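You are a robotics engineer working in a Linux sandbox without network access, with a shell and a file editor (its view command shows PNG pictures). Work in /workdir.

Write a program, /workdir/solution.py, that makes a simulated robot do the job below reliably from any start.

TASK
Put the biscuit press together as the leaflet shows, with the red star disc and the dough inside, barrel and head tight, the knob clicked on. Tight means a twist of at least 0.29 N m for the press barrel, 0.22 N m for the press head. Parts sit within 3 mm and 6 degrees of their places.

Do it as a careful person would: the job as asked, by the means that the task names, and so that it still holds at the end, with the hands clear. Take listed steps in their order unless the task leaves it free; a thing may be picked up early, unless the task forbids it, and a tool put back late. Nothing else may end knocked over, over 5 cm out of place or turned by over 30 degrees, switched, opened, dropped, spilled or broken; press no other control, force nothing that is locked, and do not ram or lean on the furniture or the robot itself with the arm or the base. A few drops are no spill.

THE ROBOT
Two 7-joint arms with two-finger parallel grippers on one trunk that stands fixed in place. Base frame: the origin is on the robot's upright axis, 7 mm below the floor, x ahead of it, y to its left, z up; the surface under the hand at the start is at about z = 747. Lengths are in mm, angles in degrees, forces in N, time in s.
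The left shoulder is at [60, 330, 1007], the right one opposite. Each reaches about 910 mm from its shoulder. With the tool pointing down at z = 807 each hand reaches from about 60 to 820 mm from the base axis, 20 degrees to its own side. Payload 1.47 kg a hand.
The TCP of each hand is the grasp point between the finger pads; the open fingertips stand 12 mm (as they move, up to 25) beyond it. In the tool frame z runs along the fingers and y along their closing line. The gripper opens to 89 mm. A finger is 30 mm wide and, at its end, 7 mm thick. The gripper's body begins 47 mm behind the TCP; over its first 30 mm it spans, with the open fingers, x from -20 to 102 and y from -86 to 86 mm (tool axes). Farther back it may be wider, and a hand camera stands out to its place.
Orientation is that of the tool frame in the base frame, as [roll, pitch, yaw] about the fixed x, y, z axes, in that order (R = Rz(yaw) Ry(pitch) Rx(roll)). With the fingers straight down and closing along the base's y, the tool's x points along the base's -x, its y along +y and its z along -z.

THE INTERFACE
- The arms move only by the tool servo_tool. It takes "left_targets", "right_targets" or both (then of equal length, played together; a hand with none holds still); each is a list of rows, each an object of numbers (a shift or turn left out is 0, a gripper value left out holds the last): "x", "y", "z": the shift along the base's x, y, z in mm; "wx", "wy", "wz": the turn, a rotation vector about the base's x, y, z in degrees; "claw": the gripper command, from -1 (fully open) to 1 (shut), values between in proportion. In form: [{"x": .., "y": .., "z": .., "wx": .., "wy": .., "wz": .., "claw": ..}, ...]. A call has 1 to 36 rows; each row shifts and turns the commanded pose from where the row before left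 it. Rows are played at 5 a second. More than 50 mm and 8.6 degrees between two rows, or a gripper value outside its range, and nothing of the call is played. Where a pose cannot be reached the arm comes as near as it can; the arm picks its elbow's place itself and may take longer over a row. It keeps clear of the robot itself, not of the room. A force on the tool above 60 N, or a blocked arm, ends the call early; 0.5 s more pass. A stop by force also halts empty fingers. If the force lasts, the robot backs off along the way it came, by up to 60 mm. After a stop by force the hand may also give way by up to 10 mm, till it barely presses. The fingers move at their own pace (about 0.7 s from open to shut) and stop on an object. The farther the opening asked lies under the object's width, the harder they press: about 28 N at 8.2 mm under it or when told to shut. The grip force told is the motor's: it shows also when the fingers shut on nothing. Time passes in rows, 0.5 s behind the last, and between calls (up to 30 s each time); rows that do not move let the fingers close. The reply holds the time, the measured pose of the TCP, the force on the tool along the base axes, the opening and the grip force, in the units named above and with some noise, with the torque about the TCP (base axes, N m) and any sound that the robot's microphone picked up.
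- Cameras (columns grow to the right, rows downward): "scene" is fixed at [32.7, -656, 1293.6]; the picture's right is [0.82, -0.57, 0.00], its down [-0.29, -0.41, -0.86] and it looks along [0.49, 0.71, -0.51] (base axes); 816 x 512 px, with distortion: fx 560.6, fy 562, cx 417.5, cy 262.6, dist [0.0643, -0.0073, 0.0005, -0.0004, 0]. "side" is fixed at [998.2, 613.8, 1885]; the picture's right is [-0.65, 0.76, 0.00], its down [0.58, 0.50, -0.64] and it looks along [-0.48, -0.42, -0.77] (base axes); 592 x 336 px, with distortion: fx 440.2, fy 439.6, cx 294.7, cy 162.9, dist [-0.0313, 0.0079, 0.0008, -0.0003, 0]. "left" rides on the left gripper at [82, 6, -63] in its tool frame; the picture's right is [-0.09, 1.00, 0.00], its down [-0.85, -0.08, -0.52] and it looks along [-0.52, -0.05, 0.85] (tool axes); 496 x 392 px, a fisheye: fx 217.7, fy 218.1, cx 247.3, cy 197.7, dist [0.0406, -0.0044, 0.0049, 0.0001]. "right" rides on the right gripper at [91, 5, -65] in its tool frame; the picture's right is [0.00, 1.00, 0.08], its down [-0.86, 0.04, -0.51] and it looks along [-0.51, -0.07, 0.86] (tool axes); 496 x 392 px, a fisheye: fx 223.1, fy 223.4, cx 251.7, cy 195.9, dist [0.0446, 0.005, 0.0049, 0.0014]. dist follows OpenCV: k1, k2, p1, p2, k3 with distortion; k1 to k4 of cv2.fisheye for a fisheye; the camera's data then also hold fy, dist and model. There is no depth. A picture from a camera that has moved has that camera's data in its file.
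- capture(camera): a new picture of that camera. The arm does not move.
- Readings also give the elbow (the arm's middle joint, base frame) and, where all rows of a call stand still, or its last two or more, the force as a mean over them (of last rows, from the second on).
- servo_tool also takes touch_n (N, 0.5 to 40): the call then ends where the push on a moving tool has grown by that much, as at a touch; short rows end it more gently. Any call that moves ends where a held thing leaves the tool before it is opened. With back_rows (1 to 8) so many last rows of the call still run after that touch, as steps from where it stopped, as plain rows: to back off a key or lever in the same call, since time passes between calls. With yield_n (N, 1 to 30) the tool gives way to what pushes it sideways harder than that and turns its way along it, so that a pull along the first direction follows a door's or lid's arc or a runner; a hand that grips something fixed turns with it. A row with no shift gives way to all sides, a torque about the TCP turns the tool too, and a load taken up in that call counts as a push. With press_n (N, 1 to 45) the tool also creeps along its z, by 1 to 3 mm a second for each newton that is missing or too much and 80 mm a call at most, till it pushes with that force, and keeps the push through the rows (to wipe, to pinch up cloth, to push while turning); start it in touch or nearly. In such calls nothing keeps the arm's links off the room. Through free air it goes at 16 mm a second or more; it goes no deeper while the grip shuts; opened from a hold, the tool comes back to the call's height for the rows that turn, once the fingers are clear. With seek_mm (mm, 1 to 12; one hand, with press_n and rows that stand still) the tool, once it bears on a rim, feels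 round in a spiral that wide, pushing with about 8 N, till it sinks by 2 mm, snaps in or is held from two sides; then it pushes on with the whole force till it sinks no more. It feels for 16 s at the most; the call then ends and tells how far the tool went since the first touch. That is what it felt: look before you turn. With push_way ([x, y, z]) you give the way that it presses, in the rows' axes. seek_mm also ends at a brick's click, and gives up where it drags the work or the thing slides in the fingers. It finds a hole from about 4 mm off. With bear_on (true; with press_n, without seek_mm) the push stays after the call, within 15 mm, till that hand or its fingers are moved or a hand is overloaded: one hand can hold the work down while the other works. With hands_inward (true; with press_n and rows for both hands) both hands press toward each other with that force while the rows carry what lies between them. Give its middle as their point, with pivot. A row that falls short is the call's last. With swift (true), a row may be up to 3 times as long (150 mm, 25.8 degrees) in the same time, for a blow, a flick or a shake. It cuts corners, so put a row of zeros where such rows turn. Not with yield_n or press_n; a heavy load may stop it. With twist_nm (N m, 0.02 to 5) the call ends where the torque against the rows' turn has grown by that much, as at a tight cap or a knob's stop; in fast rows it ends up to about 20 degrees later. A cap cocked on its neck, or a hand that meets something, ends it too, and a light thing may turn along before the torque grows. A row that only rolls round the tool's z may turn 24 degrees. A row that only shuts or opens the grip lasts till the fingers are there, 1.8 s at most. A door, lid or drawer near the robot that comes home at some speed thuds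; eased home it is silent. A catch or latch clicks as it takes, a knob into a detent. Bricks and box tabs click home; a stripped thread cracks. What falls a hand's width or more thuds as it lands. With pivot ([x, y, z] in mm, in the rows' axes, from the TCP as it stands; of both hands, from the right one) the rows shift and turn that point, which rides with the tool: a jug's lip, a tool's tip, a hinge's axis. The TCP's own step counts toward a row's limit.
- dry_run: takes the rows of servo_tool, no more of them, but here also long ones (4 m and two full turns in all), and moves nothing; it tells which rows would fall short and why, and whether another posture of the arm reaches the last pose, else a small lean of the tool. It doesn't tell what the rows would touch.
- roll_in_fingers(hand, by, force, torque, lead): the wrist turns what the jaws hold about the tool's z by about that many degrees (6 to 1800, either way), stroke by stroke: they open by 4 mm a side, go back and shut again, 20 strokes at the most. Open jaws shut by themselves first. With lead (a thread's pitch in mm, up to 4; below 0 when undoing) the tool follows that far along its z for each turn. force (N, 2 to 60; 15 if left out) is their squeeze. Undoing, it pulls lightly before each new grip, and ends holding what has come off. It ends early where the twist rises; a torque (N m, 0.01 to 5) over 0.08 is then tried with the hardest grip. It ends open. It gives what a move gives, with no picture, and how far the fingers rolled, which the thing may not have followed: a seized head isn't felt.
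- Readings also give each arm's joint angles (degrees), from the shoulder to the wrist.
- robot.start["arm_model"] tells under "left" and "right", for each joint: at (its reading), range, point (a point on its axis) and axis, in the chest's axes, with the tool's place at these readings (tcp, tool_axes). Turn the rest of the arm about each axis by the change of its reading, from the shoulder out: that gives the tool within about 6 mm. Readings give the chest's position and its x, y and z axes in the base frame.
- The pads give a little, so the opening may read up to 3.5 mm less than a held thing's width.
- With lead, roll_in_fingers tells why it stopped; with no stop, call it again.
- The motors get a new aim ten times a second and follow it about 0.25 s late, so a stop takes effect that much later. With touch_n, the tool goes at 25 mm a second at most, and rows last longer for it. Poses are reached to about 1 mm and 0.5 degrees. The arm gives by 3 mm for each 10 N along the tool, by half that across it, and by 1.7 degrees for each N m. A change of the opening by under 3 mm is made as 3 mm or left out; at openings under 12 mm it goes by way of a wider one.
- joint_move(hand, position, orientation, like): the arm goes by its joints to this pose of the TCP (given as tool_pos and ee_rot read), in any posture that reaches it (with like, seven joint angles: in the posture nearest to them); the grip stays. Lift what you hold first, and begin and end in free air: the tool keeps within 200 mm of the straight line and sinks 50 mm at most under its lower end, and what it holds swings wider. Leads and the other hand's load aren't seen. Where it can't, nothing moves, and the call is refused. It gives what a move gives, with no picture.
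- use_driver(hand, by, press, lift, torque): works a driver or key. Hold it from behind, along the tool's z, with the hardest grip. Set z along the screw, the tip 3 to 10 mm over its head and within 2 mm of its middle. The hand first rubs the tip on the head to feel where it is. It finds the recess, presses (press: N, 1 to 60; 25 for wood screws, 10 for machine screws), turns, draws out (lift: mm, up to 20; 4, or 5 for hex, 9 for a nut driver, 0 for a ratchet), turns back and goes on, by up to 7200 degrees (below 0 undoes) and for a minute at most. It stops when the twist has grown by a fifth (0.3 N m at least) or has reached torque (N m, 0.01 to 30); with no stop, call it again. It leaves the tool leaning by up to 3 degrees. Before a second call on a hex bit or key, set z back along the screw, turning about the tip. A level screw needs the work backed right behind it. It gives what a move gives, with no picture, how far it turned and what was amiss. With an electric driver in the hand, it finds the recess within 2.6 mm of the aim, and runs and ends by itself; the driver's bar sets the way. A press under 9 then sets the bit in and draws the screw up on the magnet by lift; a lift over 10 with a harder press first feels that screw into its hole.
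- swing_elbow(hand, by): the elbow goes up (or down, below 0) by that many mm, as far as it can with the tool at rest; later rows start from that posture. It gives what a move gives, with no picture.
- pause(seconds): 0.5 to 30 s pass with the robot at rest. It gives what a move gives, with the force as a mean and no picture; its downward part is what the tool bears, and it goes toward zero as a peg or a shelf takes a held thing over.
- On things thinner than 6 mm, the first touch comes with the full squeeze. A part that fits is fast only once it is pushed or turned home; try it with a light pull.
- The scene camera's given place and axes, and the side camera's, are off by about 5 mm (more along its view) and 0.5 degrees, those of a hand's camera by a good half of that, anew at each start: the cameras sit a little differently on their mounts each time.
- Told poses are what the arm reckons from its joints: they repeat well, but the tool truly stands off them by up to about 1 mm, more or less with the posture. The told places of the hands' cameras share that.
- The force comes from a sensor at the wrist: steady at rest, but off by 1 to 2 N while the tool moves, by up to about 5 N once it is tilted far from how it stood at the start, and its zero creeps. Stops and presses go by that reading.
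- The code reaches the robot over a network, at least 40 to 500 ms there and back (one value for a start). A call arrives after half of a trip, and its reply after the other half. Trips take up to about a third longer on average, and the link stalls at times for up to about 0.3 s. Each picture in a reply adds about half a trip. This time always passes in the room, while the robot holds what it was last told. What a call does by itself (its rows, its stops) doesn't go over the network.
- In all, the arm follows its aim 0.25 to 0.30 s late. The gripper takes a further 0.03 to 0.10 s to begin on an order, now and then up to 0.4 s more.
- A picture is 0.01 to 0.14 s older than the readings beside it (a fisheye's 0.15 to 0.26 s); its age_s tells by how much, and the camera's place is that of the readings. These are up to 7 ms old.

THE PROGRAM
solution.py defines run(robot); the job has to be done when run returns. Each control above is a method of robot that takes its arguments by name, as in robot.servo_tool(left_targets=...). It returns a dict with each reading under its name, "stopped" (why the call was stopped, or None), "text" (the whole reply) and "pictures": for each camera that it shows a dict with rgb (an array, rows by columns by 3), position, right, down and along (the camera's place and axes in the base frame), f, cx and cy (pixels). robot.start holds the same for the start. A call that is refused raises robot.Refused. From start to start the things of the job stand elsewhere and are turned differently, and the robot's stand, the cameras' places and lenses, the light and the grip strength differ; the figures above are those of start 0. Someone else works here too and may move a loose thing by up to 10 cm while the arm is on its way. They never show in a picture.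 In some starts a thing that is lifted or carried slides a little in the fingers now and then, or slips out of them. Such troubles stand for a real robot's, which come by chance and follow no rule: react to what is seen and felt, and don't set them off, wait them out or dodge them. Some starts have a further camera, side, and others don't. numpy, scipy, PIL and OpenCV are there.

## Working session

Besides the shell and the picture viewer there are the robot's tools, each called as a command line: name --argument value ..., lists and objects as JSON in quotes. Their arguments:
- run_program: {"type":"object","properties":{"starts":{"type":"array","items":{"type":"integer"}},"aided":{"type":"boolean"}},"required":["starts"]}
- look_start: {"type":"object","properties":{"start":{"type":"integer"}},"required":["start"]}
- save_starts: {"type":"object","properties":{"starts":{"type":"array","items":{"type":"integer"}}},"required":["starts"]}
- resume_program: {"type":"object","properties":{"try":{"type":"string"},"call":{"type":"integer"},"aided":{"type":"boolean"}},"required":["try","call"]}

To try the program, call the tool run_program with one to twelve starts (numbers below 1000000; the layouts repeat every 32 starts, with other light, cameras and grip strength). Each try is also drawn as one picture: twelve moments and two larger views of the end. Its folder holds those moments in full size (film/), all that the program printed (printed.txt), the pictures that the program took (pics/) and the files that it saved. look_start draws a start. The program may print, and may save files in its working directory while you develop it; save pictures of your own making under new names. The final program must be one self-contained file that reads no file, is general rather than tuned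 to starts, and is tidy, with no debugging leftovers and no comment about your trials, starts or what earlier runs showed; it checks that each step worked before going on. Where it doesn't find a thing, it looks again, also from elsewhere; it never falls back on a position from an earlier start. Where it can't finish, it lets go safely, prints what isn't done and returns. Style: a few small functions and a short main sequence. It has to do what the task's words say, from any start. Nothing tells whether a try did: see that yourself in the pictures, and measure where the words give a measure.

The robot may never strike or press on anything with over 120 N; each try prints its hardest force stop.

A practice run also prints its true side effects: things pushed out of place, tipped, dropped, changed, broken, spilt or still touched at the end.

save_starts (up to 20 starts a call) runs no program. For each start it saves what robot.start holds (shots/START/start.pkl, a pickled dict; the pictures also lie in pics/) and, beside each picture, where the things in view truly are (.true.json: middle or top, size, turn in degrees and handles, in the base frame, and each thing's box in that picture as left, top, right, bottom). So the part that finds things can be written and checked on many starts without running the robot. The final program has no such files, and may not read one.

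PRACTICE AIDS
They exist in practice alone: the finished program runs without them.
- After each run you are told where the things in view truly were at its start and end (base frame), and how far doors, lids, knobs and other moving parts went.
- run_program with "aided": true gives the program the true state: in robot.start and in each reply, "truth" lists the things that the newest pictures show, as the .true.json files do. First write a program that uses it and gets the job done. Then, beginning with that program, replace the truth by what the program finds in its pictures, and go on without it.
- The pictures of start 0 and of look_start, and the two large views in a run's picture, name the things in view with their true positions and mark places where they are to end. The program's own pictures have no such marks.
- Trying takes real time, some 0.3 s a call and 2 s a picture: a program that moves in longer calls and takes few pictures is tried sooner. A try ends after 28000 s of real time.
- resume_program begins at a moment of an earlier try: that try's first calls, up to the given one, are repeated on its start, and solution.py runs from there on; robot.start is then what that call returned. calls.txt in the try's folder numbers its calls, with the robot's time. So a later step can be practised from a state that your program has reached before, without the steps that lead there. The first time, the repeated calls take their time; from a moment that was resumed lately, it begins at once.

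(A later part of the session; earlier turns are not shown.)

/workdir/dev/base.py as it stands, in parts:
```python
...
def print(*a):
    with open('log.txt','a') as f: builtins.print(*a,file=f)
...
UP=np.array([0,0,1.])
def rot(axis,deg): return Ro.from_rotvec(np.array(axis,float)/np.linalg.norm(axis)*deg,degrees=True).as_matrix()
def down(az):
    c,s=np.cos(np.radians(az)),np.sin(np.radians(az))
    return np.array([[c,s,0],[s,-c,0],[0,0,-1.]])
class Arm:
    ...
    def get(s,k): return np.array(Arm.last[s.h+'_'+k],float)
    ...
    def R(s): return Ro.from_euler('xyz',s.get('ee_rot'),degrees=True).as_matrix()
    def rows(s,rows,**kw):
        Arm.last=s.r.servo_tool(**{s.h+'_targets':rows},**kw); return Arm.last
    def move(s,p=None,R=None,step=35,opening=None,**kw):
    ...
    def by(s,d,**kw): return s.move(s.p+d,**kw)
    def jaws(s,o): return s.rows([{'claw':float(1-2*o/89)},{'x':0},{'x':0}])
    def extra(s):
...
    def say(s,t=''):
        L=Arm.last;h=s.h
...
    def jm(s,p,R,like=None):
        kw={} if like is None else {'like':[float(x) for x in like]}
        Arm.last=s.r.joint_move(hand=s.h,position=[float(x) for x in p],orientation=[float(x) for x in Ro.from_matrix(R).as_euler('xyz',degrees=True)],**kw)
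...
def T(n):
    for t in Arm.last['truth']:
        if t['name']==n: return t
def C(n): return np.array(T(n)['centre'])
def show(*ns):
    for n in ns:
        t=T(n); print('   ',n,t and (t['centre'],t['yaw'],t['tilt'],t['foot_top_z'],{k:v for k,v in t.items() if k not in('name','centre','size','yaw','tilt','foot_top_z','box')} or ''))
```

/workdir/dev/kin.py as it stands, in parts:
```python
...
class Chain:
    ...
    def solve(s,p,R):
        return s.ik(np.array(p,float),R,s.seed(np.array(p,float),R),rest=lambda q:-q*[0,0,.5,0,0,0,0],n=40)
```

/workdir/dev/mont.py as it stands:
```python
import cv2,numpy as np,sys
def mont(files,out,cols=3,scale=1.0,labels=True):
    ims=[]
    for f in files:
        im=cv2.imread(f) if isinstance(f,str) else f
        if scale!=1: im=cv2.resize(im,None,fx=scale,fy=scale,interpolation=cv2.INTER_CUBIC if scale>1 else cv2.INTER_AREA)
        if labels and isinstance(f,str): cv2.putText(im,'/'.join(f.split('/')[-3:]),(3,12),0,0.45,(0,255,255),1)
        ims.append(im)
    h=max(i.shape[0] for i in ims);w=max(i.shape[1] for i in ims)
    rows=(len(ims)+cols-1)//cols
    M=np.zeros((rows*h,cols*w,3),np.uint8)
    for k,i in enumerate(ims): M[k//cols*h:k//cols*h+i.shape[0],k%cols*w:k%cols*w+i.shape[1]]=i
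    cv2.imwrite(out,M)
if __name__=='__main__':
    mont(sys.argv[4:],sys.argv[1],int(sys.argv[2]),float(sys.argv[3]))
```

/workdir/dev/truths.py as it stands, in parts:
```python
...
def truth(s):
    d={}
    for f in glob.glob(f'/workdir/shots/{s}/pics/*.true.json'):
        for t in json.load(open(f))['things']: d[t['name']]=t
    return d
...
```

```bash
cd /workdir; ls; ls dev runs; cat dev/base.py
```

```text
dev
pics
runs
shots
solution.py
start0
v
dev:
base.py
cam.py
e1.py
e2.py
e3.py
e4.py
e5.py
e6.py
e7.py
e8.py
e9.py
kin.py
log.sh
model12.py
mont.py
truths.py

runs:
003_start0
004_start12
005_start12
006_start12
007_start12
008_start9
009_start12
010_start12
011_start12
012_start12
013_start12
013_start19
013_start44
013_start6
014_start102
014_start108
014_start28
014_start38
014_start44
014_start51
014_start6
014_start70
014_start76
014_start83
import numpy as np
from scipy.spatial.transform import Rotation as Ro
import builtins
def print(*a):
    with open('log.txt','a') as f: builtins.print(*a,file=f)
np.set_printoptions(precision=2,suppress=True)
UP=np.array([0,0,1.])
def rot(axis,deg): return Ro.from_rotvec(np.array(axis,float)/np.linalg.norm(axis)*deg,degrees=True).as_matrix()
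def down(az):
    c,s=np.cos(np.radians(az)),np.sin(np.radians(az))
    return np.array([[c,s,0],[s,-c,0],[0,0,-1.]])
class Arm:
    last=None
    def __init__(s,robot,h): s.r=robot; s.h=h; Arm.last=robot.pause(seconds=0.5)
    def get(s,k): return np.array(Arm.last[s.h+'_'+k],float)
    @property
    def p(s): return s.get('tool_pos')
    @property
    def R(s): return Ro.from_euler('xyz',s.get('ee_rot'),degrees=True).as_matrix()
    def rows(s,rows,**kw):
        Arm.last=s.r.servo_tool(**{s.h+'_targets':rows},**kw); return Arm.last
    def move(s,p=None,R=None,step=35,opening=None,**kw):
        p=s.p if p is None else np.array(p,float); R=s.R if R is None else R
        d=p-s.p; w=Ro.from_matrix(R@s.R.T).as_rotvec(degrees=True)
        n=min(35,int(max(np.linalg.norm(d)/step,np.linalg.norm(w)/8))+1)
        row=dict(zip(['x','y','z','wx','wy','wz'],map(float,np.r_[d,w]/n)))
        if opening is not None: row['claw']=float(1-2*opening/89)
        r=s.rows([row]*n+[{'x':0}],**kw)
        if not kw and (np.linalg.norm(s.p-p)>2 or r['stopped']): print('SHORT',s.h,p,s.p,r['stopped'],s.extra())
        return r
    def by(s,d,**kw): return s.move(s.p+d,**kw)
    def jaws(s,o): return s.rows([{'claw':float(1-2*o/89)},{'x':0},{'x':0}])
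    def extra(s):
        return {k:v for k,v in Arm.last.items() if not k.startswith(('left_','right_','chest')) and k not in('text','truth','pictures','stopped','time_s') and 'joints allow' not in k and not k.startswith('stopped')}
    def say(s,t=''):
        L=Arm.last;h=s.h
        print(t,'t',L['time_s'],'p',L[h+'_tool_pos'],'rot',L[h+'_ee_rot'],'F',L[h+'_ft_force'],'M',L[h+'_moment'],'o',L[h+'_opening'],'g',L[h+'_gripper_force'],(L['stopped'] or '')[:110],s.extra() or '')
    def jm(s,p,R,like=None):
        kw={} if like is None else {'like':[float(x) for x in like]}
        Arm.last=s.r.joint_move(hand=s.h,position=[float(x) for x in p],orientation=[float(x) for x in Ro.from_matrix(R).as_euler('xyz',degrees=True)],**kw)
    def pic(s): return s.r.capture(camera=s.h)['pictures'][s.h]
def T(n):
    for t in Arm.last['truth']:
        if t['name']==n: return t
def C(n): return np.array(T(n)['centre'])
def show(*ns):
    for n in ns:
        t=T(n); print('   ',n,t and (t['centre'],t['yaw'],t['tilt'],t['foot_top_z'],{k:v for k,v in t.items() if k not in('name','centre','size','yaw','tilt','foot_top_z','box')} or ''))
```

```bash
cd /workdir; cat dev/kin.py; cat dev/e9.py; cat dev/cam.py; cat dev/truths.py
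```

```text
import numpy as np, cv2
class Chain:
    def __init__(s,m,chest=(0,0,1007)):
        s.at=np.array(m['at']); s.lo,s.hi=np.array(m['range']).T; s.pt=np.array(m['point'])+chest; s.ax=np.array(m['axis']); s.ax/=np.linalg.norm(s.ax,axis=1)[:,None]
        s.tcp=np.array(m['tcp'])+chest; s.R0=np.array(m['tool_axes']).T; s.sg=s.ax[0,2]
    def fk(s,q):
        R=np.eye(3);t=np.zeros(3);P=[];A=[]
        for p,a,d in zip(s.pt,s.ax,np.radians(q-s.at)):
            P.append(R@p+t);A.append(R@a)
            R=R@cv2.Rodrigues(a*d)[0]; t=P[-1]-R@p
        return R@s.tcp+t,R@s.R0,np.array(P),np.array(A)
    def ik(s,p,R,q,rest=None,n=60):
        q=np.array(q,float)
        for i in range(n):
            t,Rt,P,A=s.fk(q)
            e=np.r_[(p-t)/300,cv2.Rodrigues(R@Rt.T)[0][:,0]]
            J=np.r_[np.cross(A,t-P).T/300,A.T]
            Ji=J.T@np.linalg.inv(J@J.T+1e-3*np.eye(6))
            d=np.degrees(Ji@e)
            if rest is not None and i<n-15: d+=(np.eye(7)-Ji@J)@(rest(q))
            elif np.abs(e).max()<1e-3: return q
            q=np.clip(q+d*min(1,25/np.abs(d).max()),s.lo+3,s.hi-3)
    def seed(s,p,R):
        w=p-R[:,2]*247-s.pt[0]; az=np.degrees(np.arctan2(w[1],w[0]))
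        z=R[:,2]; ax=np.cross(z,[0,0,-1.]); n=np.linalg.norm(ax)
        x=cv2.Rodrigues(ax/(n+1e-9)*np.arctan2(n,-z[2]))[0]@R[:,0]
        j7=(az-np.degrees(np.arctan2(x[1],x[0]))+180)%360-180
        return np.array([s.sg*az,10,0,80,0,70,s.sg*j7])
    def solve(s,p,R):
        return s.ik(np.array(p,float),R,s.seed(np.array(p,float),R),rest=lambda q:-q*[0,0,.5,0,0,0,0],n=40)
def run(robot):
    L=Arm(robot,'left');R=Arm(robot,'right')
    K={h:Chain(robot.start['arm_model'][h]) for h in('left','right')}
    def go(A,p,Rm):
        q=K[A.h].solve(p,Rm); A.jm(p,Rm,q)
    def top(n): return np.r_[C(n)[:2],T(n)['foot_top_z'][1]]
    go(L,[400,350,1050],down(60))
    p=top('plunger'); go(R,p+UP*120,down(-90)); R.move(top('plunger')+UP*50); p=top('plunger'); R.move(p+UP*10,opening=30); R.jaws(0)
    o=[];g=R.get('gripper_force')
    R.rows([{'z':-7},{'x':0},{'x':0}])
    for i in range(14):
        R.rows([{'z':-3},{'x':0},{'x':0}]); o.append((round(float(R.p[2]-p[2]),1),float(R.get('ft_force')[2])))
        if o[-1][1]>50 or o[-1][0]<7: break
    print('slip',o[-1],g)
    R.rows([{'z':3}]*(i+2)); R.jaws(30); R.by([0,0,100]); p=top('plunger')
    c=top('plunger knob'); R.move([c[0],c[1],R.p[2]],opening=55); R.move(top('plunger knob')+UP*50); c=top('plunger knob'); R.move(c+UP*40); R.move(c+UP*(24.3-14)); R.jaws(0); R.by([0,0,170])
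    p=top('plunger'); R.move(p+UP*70); R.move(p+UP*44); R.by([0,0,-30],step=2,touch_n=3); print('in',T('plunger')['foot_top_z'][1]-T('plunger knob')['foot_top_z'][0])
    R.jaws(55); R.by([0,0,25]); R.jaws(0); R.by([0,0,-20],step=2,touch_n=3); p=R.p
    o=[]
    for i in range(40):
        d=(p-R.p)*0.8; R.rows([{'z':-1.2,'x':d[0],'y':d[1]},{'x':0},{'x':0}]); o.append((round(float(R.p[2]-p[2]),1),float(R.get('ft_force')[2])))
        if o[-1][1]>52 or R.extra(): break
    print(o[-3:],R.extra(),R.p-p,R.get('ft_force'))
import numpy as np,cv2,json
def load(f):
    c=json.load(open(f.replace('.png','.json')))
    for k in('position','right','down','along','dist'): c[k]=np.array(c[k],float)
    c['rgb']=cv2.imread(f)[:,:,::-1].copy()
    return c
def proj(c,P):
    d=np.asarray(P,float)-c['position']
    x,y,z=d@c['right'],d@c['down'],d@c['along']
    k=c['dist']
    if c['model']=='fisheye':
        r=np.hypot(x,y)+1e-9; t=np.arctan2(r,z); t2=t*t
        s=t*(1+t2*(k[0]+t2*(k[1]+t2*(k[2]+t2*k[3]))))/r
        u,v=x*s,y*s
    else:
        x,y=x/z,y/z; r2=x*x+y*y; s=1+r2*(k[0]+r2*(k[1]+r2*k[4]))
        u=x*s+2*k[2]*x*y+k[3]*(r2+2*x*x); v=y*s+k[2]*(r2+2*y*y)+2*k[3]*x*y
    return np.stack([c['f']*u+c['cx'],c['fy']*v+c['cy']],-1)
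def plane(c,o,ex,ey,w,h,res):
    a,b=np.meshgrid((np.arange(w)-w/2+.5)*res,(np.arange(h)-h/2+.5)*res)
    P=np.array(o)+a[...,None]*np.array(ex)+b[...,None]*np.array(ey)
    m=proj(c,P).astype(np.float32)
    return cv2.remap(c['rgb'],m[...,0],m[...,1],cv2.INTER_CUBIC)
def zoom(c,o,size,n=300):
    d=np.array(o)-c['position']; d/=np.linalg.norm(d)
    ex=np.cross(d,[0,0,1.]); ex/=np.linalg.norm(ex); ey=np.cross(d,ex)
    return plane(c,o,ex,ey,n,n,size/n)[:,:,::-1].copy()
import json,glob,os
def truth(s):
    d={}
    for f in glob.glob(f'/workdir/shots/{s}/pics/*.true.json'):
        for t in json.load(open(f))['things']: d[t['name']]=t
    return d
def starts(): return sorted(int(x) for x in os.listdir('/workdir/shots'))
```

```bash
cd /workdir; ls v | head -80; ls runs/004_start12/pics runs/003_start0/pics | head -60
```

```text
a.png
m1.png
m2.png
runs/003_start0/pics:
000_left.json
000_left.png
000_right.json
000_right.png
000_scene.json
000_scene.png
000_side.json
000_side.png
002_right.json
002_right.png
004_right.json
004_right.png
007_right.json
007_right.png
009_right.json
009_right.png
011_right.json
011_right.png
014_right.json
014_right.png
016_right.json
016_right.png
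020_right.json
020_right.png
022_right.json
022_right.png
024_right.json
024_right.png
027_right.json
027_right.png
029_right.json
029_right.png
031_right.json
031_right.png
034_right.json
034_right.png
038_right.json
038_right.png
040_right.json
040_right.png
042_right.json
042_right.png
044_right.json
044_right.png
047_right.json
047_right.png
049_right.json
049_right.png
051_right.json
051_right.png

runs/004_start12/pics:
000_left.json
000_left.png
000_right.json
000_right.png
000_scene.json
000_scene.png
000_side.json
```

```bash
cd /workdir; python3 dev/mont.py v/a.png 2 2 runs/003_start0/pics/002_right.png runs/003_start0/pics/004_right.png; cat runs/003_start0/calls.txt | head -12
```

```text
1 1.9 s servo_tool
2 2.2 s capture
3 4.1 s servo_tool
4 4.3 s capture
5 5.9 s servo_tool
6 6.2 s capture
7 7.9 s servo_tool
8 8.2 s capture
9 9.6 s servo_tool
10 9.8 s capture
11 11.5 s servo_tool
12 11.7 s capture
```

View /workdir/v/a.png

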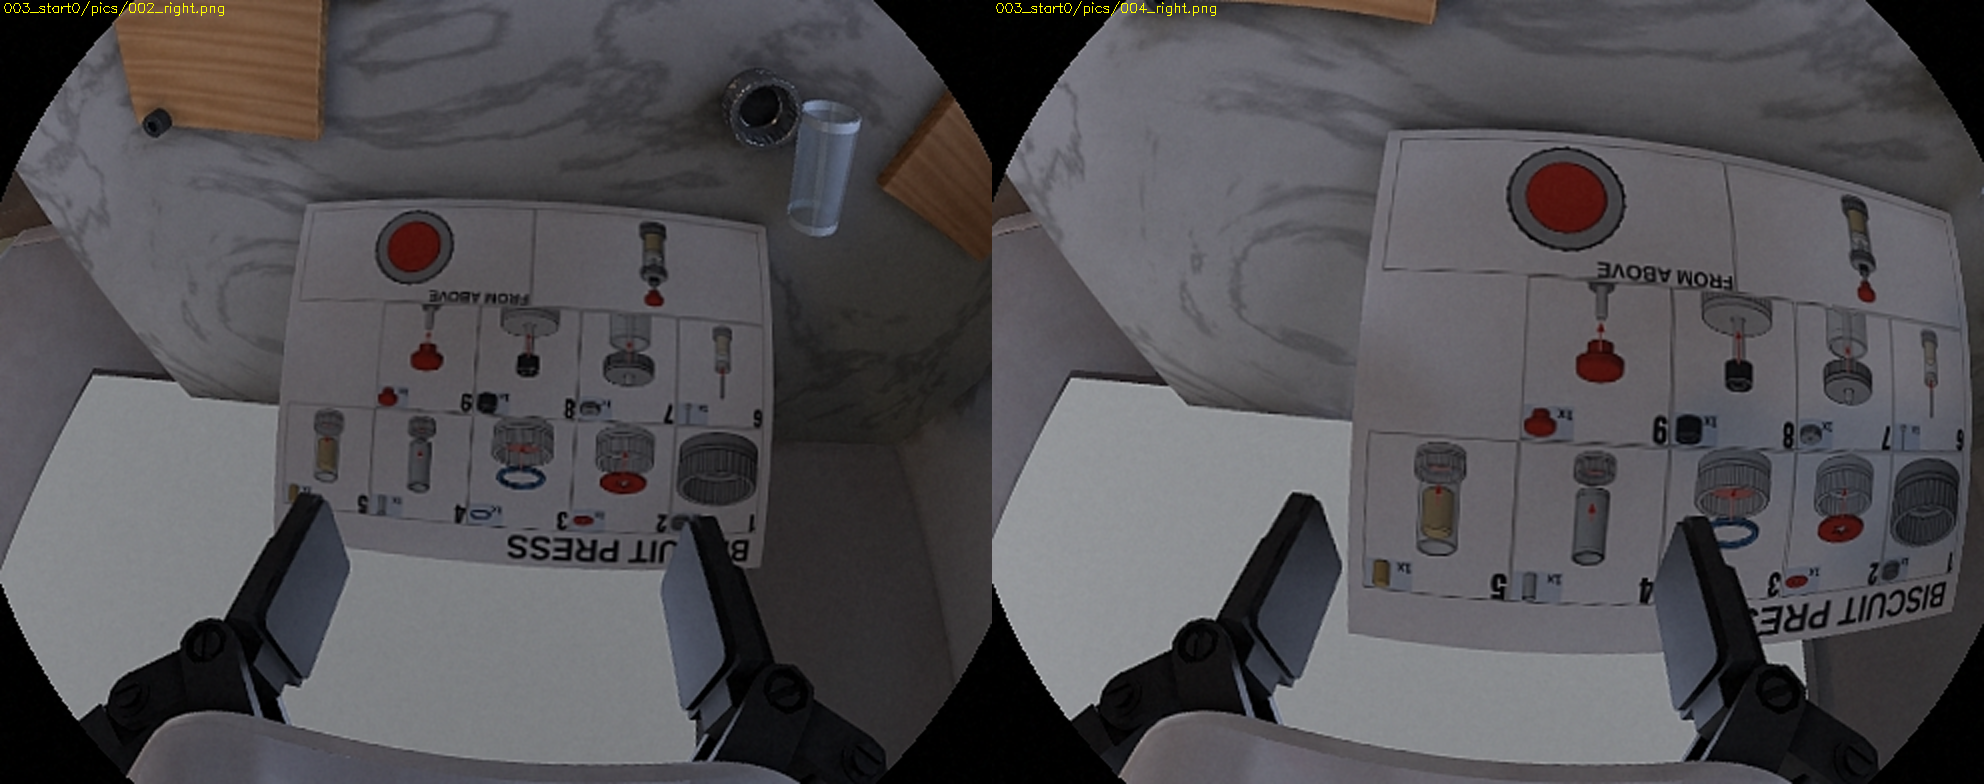

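```bash
cd /workdir; python3 -c "
import sys; sys.path.insert(0,'dev')
from truths import *
for s in (6,12):
  for n,t in truth(s).items(): print(s,n,t.get('centre'),t.get('size'))
"; cat dev/log.sh; cat runs/014_start6/log.txt; cat runs/014_start70/log.txt
```

```text
6 press foot ring [486.0, 99.0, 745.0] [54.0, 54.0, 26.0]
6 star disc [392.0, 395.0, 762.0] [43.0, 43.0, 3.0]
6 sealing ring [484.0, 346.0, 761.0] [43.0, 43.0, 4.0]
6 dough log [397.0, 253.0, 757.0] [34.0, 34.0, 51.0]
6 plunger [385.0, -336.0, 781.0] [37.0, 37.0, 99.0]
6 stop collar [276.0, -188.0, 739.0] [21.0, 21.0, 15.0]
6 press barrel [518.0, 440.0, 769.0] [44.0, 44.0, 98.0]
6 press head [535.0, -229.0, 755.0] [53.0, 53.0, 17.0]
6 plunger knob [580.0, -113.0, 745.0] [37.0, 37.0, 27.0]
6 diamond disc [397.0, 340.0, 762.0] [43.0, 43.0, 3.0]
6 plunger stand [443.0, -210.0, 744.0] [177.0, 252.0, 24.0]
6 flower disc [396.0, 451.0, 762.0] [43.0, 43.0, 3.0]
6 disc stand [486.0, 396.0, 746.0] [177.0, 268.0, 29.0]
6 biscuit press leaflet [735.0, 176.0, 864.0] [420.0, 193.0, 265.0]
12 press foot ring [507.0, -23.0, 750.0] [55.0, 55.0, 27.0]
12 star disc [381.0, 294.0, 767.0] [44.0, 44.0, 3.0]
12 sealing ring [472.0, 253.0, 765.0] [44.0, 44.0, 4.0]
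12 dough log [584.0, 435.0, 763.0] [34.0, 34.0, 52.0]
12 plunger [395.0, -222.0, 802.0] [37.0, 37.0, 101.0]
12 stop collar [334.0, -210.0, 759.0] [21.0, 21.0, 15.0]
12 press barrel [592.0, 322.0, 774.0] [44.0, 44.0, 100.0]
12 press head [468.0, -416.0, 745.0] [54.0, 54.0, 17.0]
12 plunger knob [345.0, -410.0, 750.0] [38.0, 38.0, 28.0]
12 diamond disc [390.0, 237.0, 767.0] [44.0, 44.0, 3.0]
12 disc stand [471.0, 307.0, 751.0] [187.0, 266.0, 29.0]
12 flower disc [375.0, 355.0, 767.0] [44.0, 44.0, 3.0]
12 plunger stand [432.0, -288.0, 749.0] [180.0, 256.0, 25.0]
12 biscuit press leaflet [765.0, -132.0, 869.0] [420.0, 193.0, 265.0]
d=$(ls -d /workdir/runs/* | tail -${1:-1} | head -1); date; echo $d; cut -c1-${2:-330} $(find $d -name log.txt); tail -5 $d/printed.txt; ls $d/pics | grep png | tr '\n' ' '
slip (5.6, 23.5) 27.4
in 9.0
[(-0.5, 39.5), (-0.5, 41.4), (-1.5, 41.4)] {'heard': 'snap'} [ 0.5 -0.2 -1.5] [-4.2 -2.6 41.4]
slip (4.7, 29.1) 27.4
in 9.0
[(-0.5, 33.6), (-0.5, 34.9), (-1.2, 35.5)] {'heard': 'snap'} [ 0.6 -0.2 -1.2] [-1.5 -1.  35.5]
```

```bash
cd /workdir; cat > dev/e10.py <<'E'
def run(robot):
    L=Arm(robot,'left');R=Arm(robot,'right')
    K={h:Chain(robot.start['arm_model'][h]) for h in('left','right')}
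    def go(A,p,Rm):
        q=K[A.h].solve(p,Rm); A.jm(p,Rm,q)
    def top(n): return np.r_[C(n)[:2],T(n)['foot_top_z'][1]]
    tz=T('press foot ring')['foot_top_z'][0]
    az=110; u=rot(UP,az)[:,0]
    Rh=rot(UP,az)@rot([0,1,0],80)@down(0)
    site=np.array([480,-20,tz+207.])
    go(L,[400,350,1050],down(110))
    go(L,site-UP*40+u*150+UP*50,Rh)
    p=top('plunger'); go(R,p+UP*120,down(-90)); R.move(top('plunger')+UP*50); p=top('plunger'); R.move(p+UP*10,opening=30); R.jaws(0)
    R.by([0,0,130]); R.move(site+UP*10)
    p=top('plunger'); h=p-UP*50+u*10
    L.move(h+u*60,opening=30); L.move(h); L.jaws(0); L.say('held')
    R.jaws(30); R.by([0,0,60])
    c=top('plunger knob'); R.move([c[0],c[1],R.p[2]],opening=55); R.move(top('plunger knob')+UP*50); c=top('plunger knob'); R.move(c+UP*40); R.move(c+UP*(24.3-14)); R.jaws(0); R.by([0,0,260])
    p=top('plunger'); R.move(p+UP*70); R.move(p+UP*44); R.by([0,0,-30],step=2,touch_n=3); print('in',T('plunger')['foot_top_z'][1]-T('plunger knob')['foot_top_z'][0])
    R.jaws(55); R.by([0,0,25]); R.jaws(0); R.by([0,0,-20],step=2,touch_n=3); p=R.p
    show('plunger','plunger knob'); R.say(); L.say()
    for v in (10,20,40):
        z=R.p[2]
        R.rows([{'z':v-6},{'x':0},{'z':-v},{'z':6},{'x':0}]); R.say(v); L.say(); show('plunger','plunger knob')
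        if R.extra(): break
        R.by([0,0,4]); R.by([0,0,-20],step=2,touch_n=3)
E
cat dev/base.py dev/kin.py dev/e10.py > solution.py
```

```text
(no output)
```

run_program --starts '[6]' --aided true

```text
start 6: the program ran to its end; ended at 70 s after 37 calls; force stops 0; side effects: press plunger is still touched; picture: runs/015_start6/film.png
truly, at the start (base frame, mm): press foot ring middle [486.0, 99.0, 745.0], turned -173.0 degrees; star disc middle [392.0, 395.0, 762.0], turned 87.0 degrees; sealing ring middle [484.0, 346.0, 761.0], turned 74.0 degrees; dough log middle [397.0, 253.0, 757.0], turned 68.0 degrees; plunger middle [385.0, -336.0, 781.0], turned -152.0 degrees; stop collar middle [276.0, -188.0, 739.0], turned -143.0 degrees; press barrel middle [518.0, 440.0, 769.0], turned -133.0 degrees; press head middle [535.0, -229.0, 755.0], turned 147.0 degrees; plunger knob middle [580.0, -113.0, 745.0], turned 9.0 degrees; diamond disc middle [397.0, 340.0, 762.0], turned -90.0 degrees; plunger stand middle [443.0, -210.0, 744.0], turned -103.0 degrees; flower disc middle [396.0, 451.0, 762.0], turned -90.0 degrees; disc stand middle [486.0, 396.0, 746.0], turned -90.0 degrees; biscuit press leaflet middle [735.0, 176.0, 864.0], turned -95.0 degrees
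truly, at the end (base frame, mm): press foot ring middle [486.0, 99.0, 745.0], turned -173.0 degrees; star disc middle [392.0, 395.0, 762.0], turned 87.0 degrees; sealing ring middle [484.0, 346.0, 761.0], turned 74.0 degrees; dough log middle [397.0, 253.0, 757.0], turned 68.0 degrees; plunger middle [481.0, -18.0, 884.0], turned -151.0 degrees; stop collar middle [276.0, -188.0, 739.0], turned -143.0 degrees; press barrel middle [518.0, 440.0, 769.0], turned -133.0 degrees; press head middle [535.0, -229.0, 755.0], turned 147.0 degrees; plunger knob middle [608.0, -64.0, 748.0], turned -12.0 degrees; plunger stand middle [443.0, -210.0, 744.0], turned -103.0 degrees; biscuit press leaflet middle [735.0, 176.0, 864.0], turned -95.0 degrees; diamond disc middle [397.0, 340.0, 762.0], turned -90.0 degrees; disc stand middle [486.0, 396.0, 746.0], turned -90.0 degrees
```

```bash
cd /workdir; bash dev/log.sh; tail -22 $(ls -d runs/*|tail -1)/calls.txt
```

```text
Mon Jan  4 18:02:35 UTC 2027
/workdir/runs/015_start6
held t 29.9 p [477.4, -10.4, 888.4] rot [179.6, 80.1, 109.5] F [-2.6, -0.2, -0.2] M [-0.02, -0.12, 0.04] o 7.9 g 27.8  
SHORT right [ 609.7  -63.6 1051.9] [608.  -65.8 860. ] stopped in row 3 (right hand): the held thing left the tool; the commanded pose is now the measured one {}
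in 220.0
    plunger ([481.0, -19.0, 888.0], -151.0, 0, [838.0, 937.0], '')
    plunger knob ([608.0, -64.0, 748.0], -12.0, 59, [718.0, 777.0], '')
 t 55.7 p [481.8, -20.0, 967.5] rot [180.0, 0.0, -90.1] F [0.0, 0.0, 0.2] M [0.01, 0.0, 0.0] o 0.0 g 22.6  
 t 55.7 p [478.0, -9.7, 887.0] rot [-179.2, 80.1, 110.6] F [0.1, 0.2, -0.6] M [-0.07, -0.02, -0.01] o 7.9 g 28.1  
10 t 57.4 p [481.4, -20.0, 967.2] rot [180.0, 0.0, -90.1] F [0.1, 0.0, -0.1] M [0.0, 0.03, 0.0] o 0.0 g 22.4  
 t 57.4 p [478.0, -9.8, 887.0] rot [-179.2, 80.1, 110.6] F [0.0, -0.1, -0.4] M [-0.04, -0.01, 0.0] o 7.9 g 27.7  
    plunger ([481.0, -19.0, 888.0], -151.0, 0, [838.0, 937.0], '')
    plunger knob ([608.0, -64.0, 748.0], -12.0, 59, [718.0, 777.0], '')
20 t 62.5 p [481.8, -20.3, 960.6] rot [-180.0, 0.0, -90.2] F [0.1, -0.4, 0.5] M [-0.01, 0.02, -0.01] o 0.0 g 22.2  
 t 62.5 p [478.1, -9.0, 886.0] rot [-179.2, 80.1, 110.7] F [0.1, 0.6, -0.2] M [-0.03, 0.01, -0.01] o 7.9 g 27.7  
    plunger ([481.0, -19.0, 887.0], -151.0, 0, [837.0, 936.0], '')
    plunger knob ([608.0, -64.0, 748.0], -12.0, 59, [718.0, 777.0], '')
40 t 67.0 p [481.8, -20.6, 959.1] rot [180.0, 0.0, -90.2] F [0.0, 0.1, 0.0] M [-0.01, 0.01, -0.01] o 0.0 g 22.4  
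 t 67.0 p [478.2, -9.0, 884.6] rot [-178.6, 79.9, 111.3] F [0.0, -0.1, -0.5] M [-0.05, -0.01, 0.02] o 7.9 g 27.4  
    plunger ([481.0, -18.0, 885.0], -151.0, 0, [836.0, 935.0], '')
    plunger knob ([608.0, -64.0, 748.0], -12.0, 59, [718.0, 777.0], '')
000_left.png 000_right.png 000_scene.png 000_side.png 16 34.4 s servo_tool
17 36.4 s servo_tool
18 37.7 s servo_tool
19 38.8 s servo_tool
20 40.5 s servo_tool
21 41.6 s servo_tool
22 43.7 s servo_tool
23 44.8 s servo_tool
24 48.2 s servo_tool
25 49.9 s servo_tool
26 50.9 s servo_tool
27 52.6 s servo_tool
28 55.7 s servo_tool
29 57.4 s servo_tool
30 58.5 s servo_tool
31 60.8 s servo_tool
32 62.5 s servo_tool
33 63.5 s servo_tool
34 65.3 s servo_tool
35 67.0 s servo_tool
36 68.1 s servo_tool
37 69.8 s servo_tool
```

View /workdir/runs/015_start6/film.png

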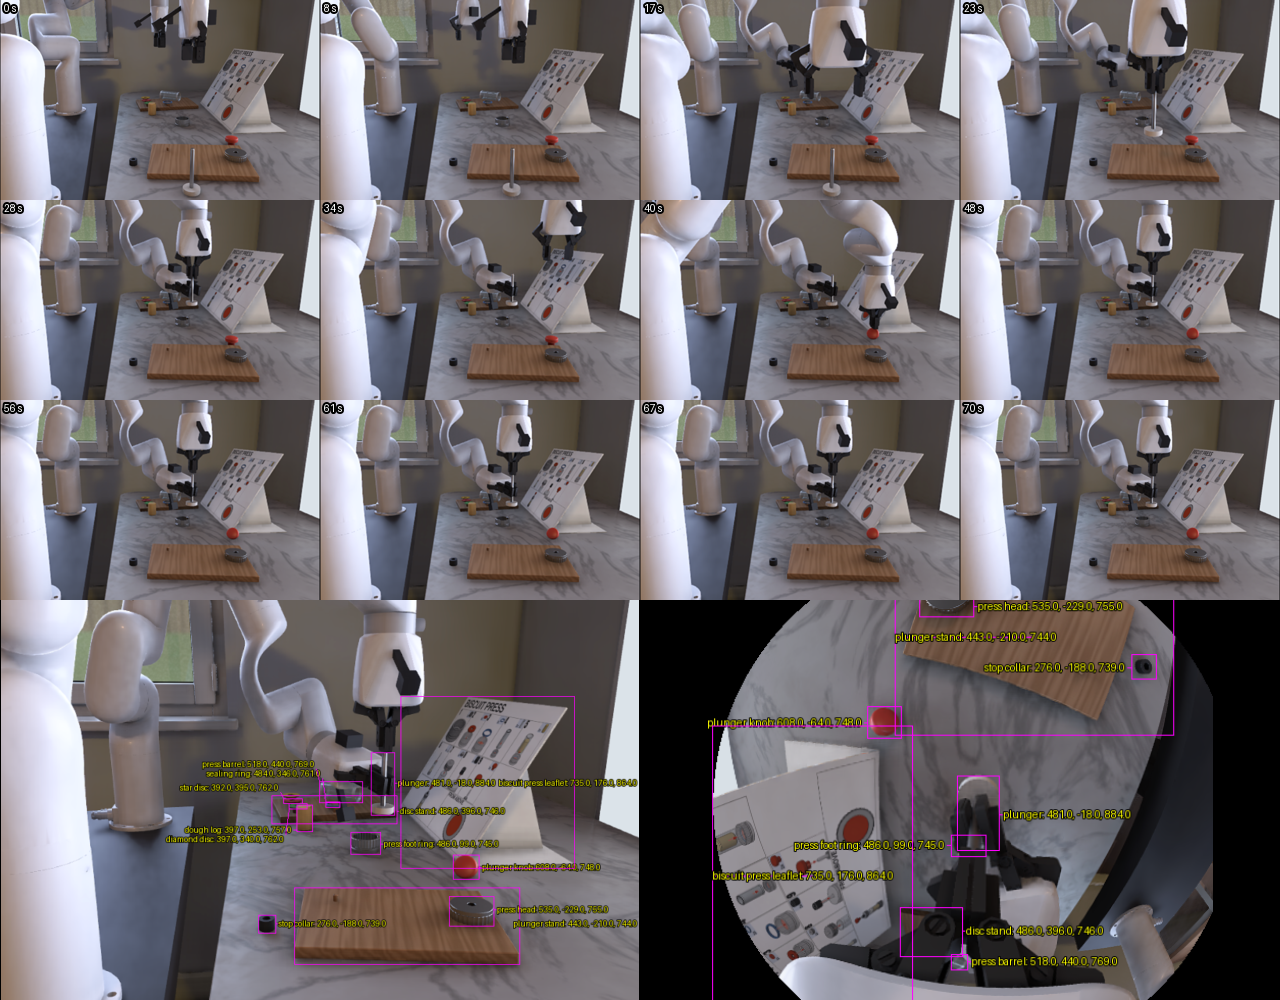

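```bash
cd /workdir; head -16 runs/015_start6/calls.txt
```

```text
1 1.1 s pause
2 2.2 s pause
3 8.1 s joint_move
4 11.0 s joint_move
5 16.5 s joint_move
6 18.0 s servo_tool
7 19.3 s servo_tool
8 20.9 s servo_tool
9 22.6 s servo_tool
10 25.5 s servo_tool
11 27.0 s servo_tool
12 28.2 s servo_tool
13 29.9 s servo_tool
14 31.4 s servo_tool
15 32.7 s servo_tool
16 34.4 s servo_tool
```

```bash
cd /workdir
python3 - <<'E'
s=open('dev/e10.py').read()
a=s.index("    p=top('plunger'); go(R")
b=s.index("    R.jaws(55); R.by([0,0,25])")
new='''    c=top('plunger knob'); go(R,c+UP*200,down(-90)); R.move(top('plunger knob')+UP*50,opening=55); c=top('plunger knob'); R.move(c+UP*40); R.move(c+UP*(24.3-14)); R.jaws(0); R.by([0,0,170]); show('plunger knob')
    p=top('plunger'); R.move(p+UP*70); p=top('plunger'); R.move(p+UP*60); R.move(p+UP*44); R.by([0,0,-30],step=2,touch_n=3); print('in',T('plunger')['foot_top_z'][1]-T('plunger knob')['foot_top_z'][0])
    R.jaws(55); R.by([0,0,200])
    p=top('plunger'); h=p-UP*50+u*10
    Rh=rot(UP,az)@rot([0,1,0],65)@down(180); h=p-UP*45-Rh[:,2]*8
    go(L,h+u*100+UP*150,Rh)
    L.move(h-Rh[:,2]*60,opening=30); L.move(h); L.jaws(0); L.say('held'); L.by([0,0,40]); L.move(site-UP*50); L.move(R=rot(UP,az)@rot([0,1,0],65)@down(180))
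'''
E
cat > dev/e11.py <<'E'
def run(robot):
    L=Arm(robot,'left');R=Arm(robot,'right')
    def top(n): return np.r_[C(n)[:2],T(n)['foot_top_z'][1]]
    c=top('plunger knob'); R.move(c+UP*200,opening=55,step=48); R.move(top('plunger knob')+UP*(24.3-14),step=48); R.jaws(0); show('plunger knob'); R.by([0,0,260])
    p=top('plunger'); R.move(p+UP*70); R.move(p+UP*44); R.by([0,0,-30],step=2,touch_n=3); print('in',T('plunger')['foot_top_z'][1]-T('plunger knob')['foot_top_z'][0])
    if T('plunger knob')['tilt']>20: return
    R.jaws(55); R.by([0,0,25]); R.jaws(0); R.by([0,0,-20],step=2,touch_n=3); p=R.p
    show('plunger','plunger knob'); R.say(); L.say()
    for v in (10,20,40):
        z=R.p[2]
        R.rows([{'z':v-6},{'x':0},{'z':-v},{'z':6},{'x':0}]); R.say(v); L.say(); show('plunger','plunger knob')
        if R.extra(): break
        R.by([0,0,4]); R.by([0,0,-20],step=2,touch_n=3)
E
cat dev/base.py dev/kin.py dev/e11.py > solution.py
```

```text
(no output)
```

resume_program --try "runs/015_start6" --call 15 --aided true

```text
start 6: the program ran to its end; ended at 70 s after 22 calls; force stops 0; side effects: press plunger is still touched; picture: runs/016_start6/film.png
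truly, at the start (base frame, mm): press foot ring middle [486.0, 99.0, 745.0], turned -173.0 degrees; star disc middle [392.0, 395.0, 762.0], turned 87.0 degrees; sealing ring middle [484.0, 346.0, 761.0], turned 74.0 degrees; dough log middle [397.0, 253.0, 757.0], turned 68.0 degrees; plunger middle [385.0, -336.0, 781.0], turned -152.0 degrees; stop collar middle [276.0, -188.0, 739.0], turned -143.0 degrees; press barrel middle [518.0, 440.0, 769.0], turned -133.0 degrees; press head middle [535.0, -229.0, 755.0], turned 147.0 degrees; plunger knob middle [580.0, -113.0, 745.0], turned 9.0 degrees; diamond disc middle [397.0, 340.0, 762.0], turned -90.0 degrees; plunger stand middle [443.0, -210.0, 744.0], turned -103.0 degrees; flower disc middle [396.0, 451.0, 762.0], turned -90.0 degrees; disc stand middle [486.0, 396.0, 746.0], turned -90.0 degrees; biscuit press leaflet middle [735.0, 176.0, 864.0], turned -95.0 degrees
truly, at the end (base frame, mm): press foot ring middle [486.0, 99.0, 745.0], turned -173.0 degrees; star disc middle [392.0, 395.0, 762.0], turned 87.0 degrees; sealing ring middle [484.0, 346.0, 761.0], turned 74.0 degrees; dough log middle [397.0, 253.0, 757.0], turned 68.0 degrees; plunger middle [481.0, -18.0, 884.0], turned -151.0 degrees; stop collar middle [276.0, -188.0, 739.0], turned -143.0 degrees; press barrel middle [518.0, 440.0, 769.0], turned -133.0 degrees; press head middle [535.0, -229.0, 755.0], turned 147.0 degrees; plunger knob middle [604.0, -67.0, 745.0], turned 25.0 degrees; plunger stand middle [443.0, -210.0, 744.0], turned -103.0 degrees; biscuit press leaflet middle [735.0, 176.0, 864.0], turned -95.0 degrees; diamond disc middle [397.0, 340.0, 762.0], turned -90.0 degrees; disc stand middle [486.0, 396.0, 746.0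], turned -90.0 degrees
```

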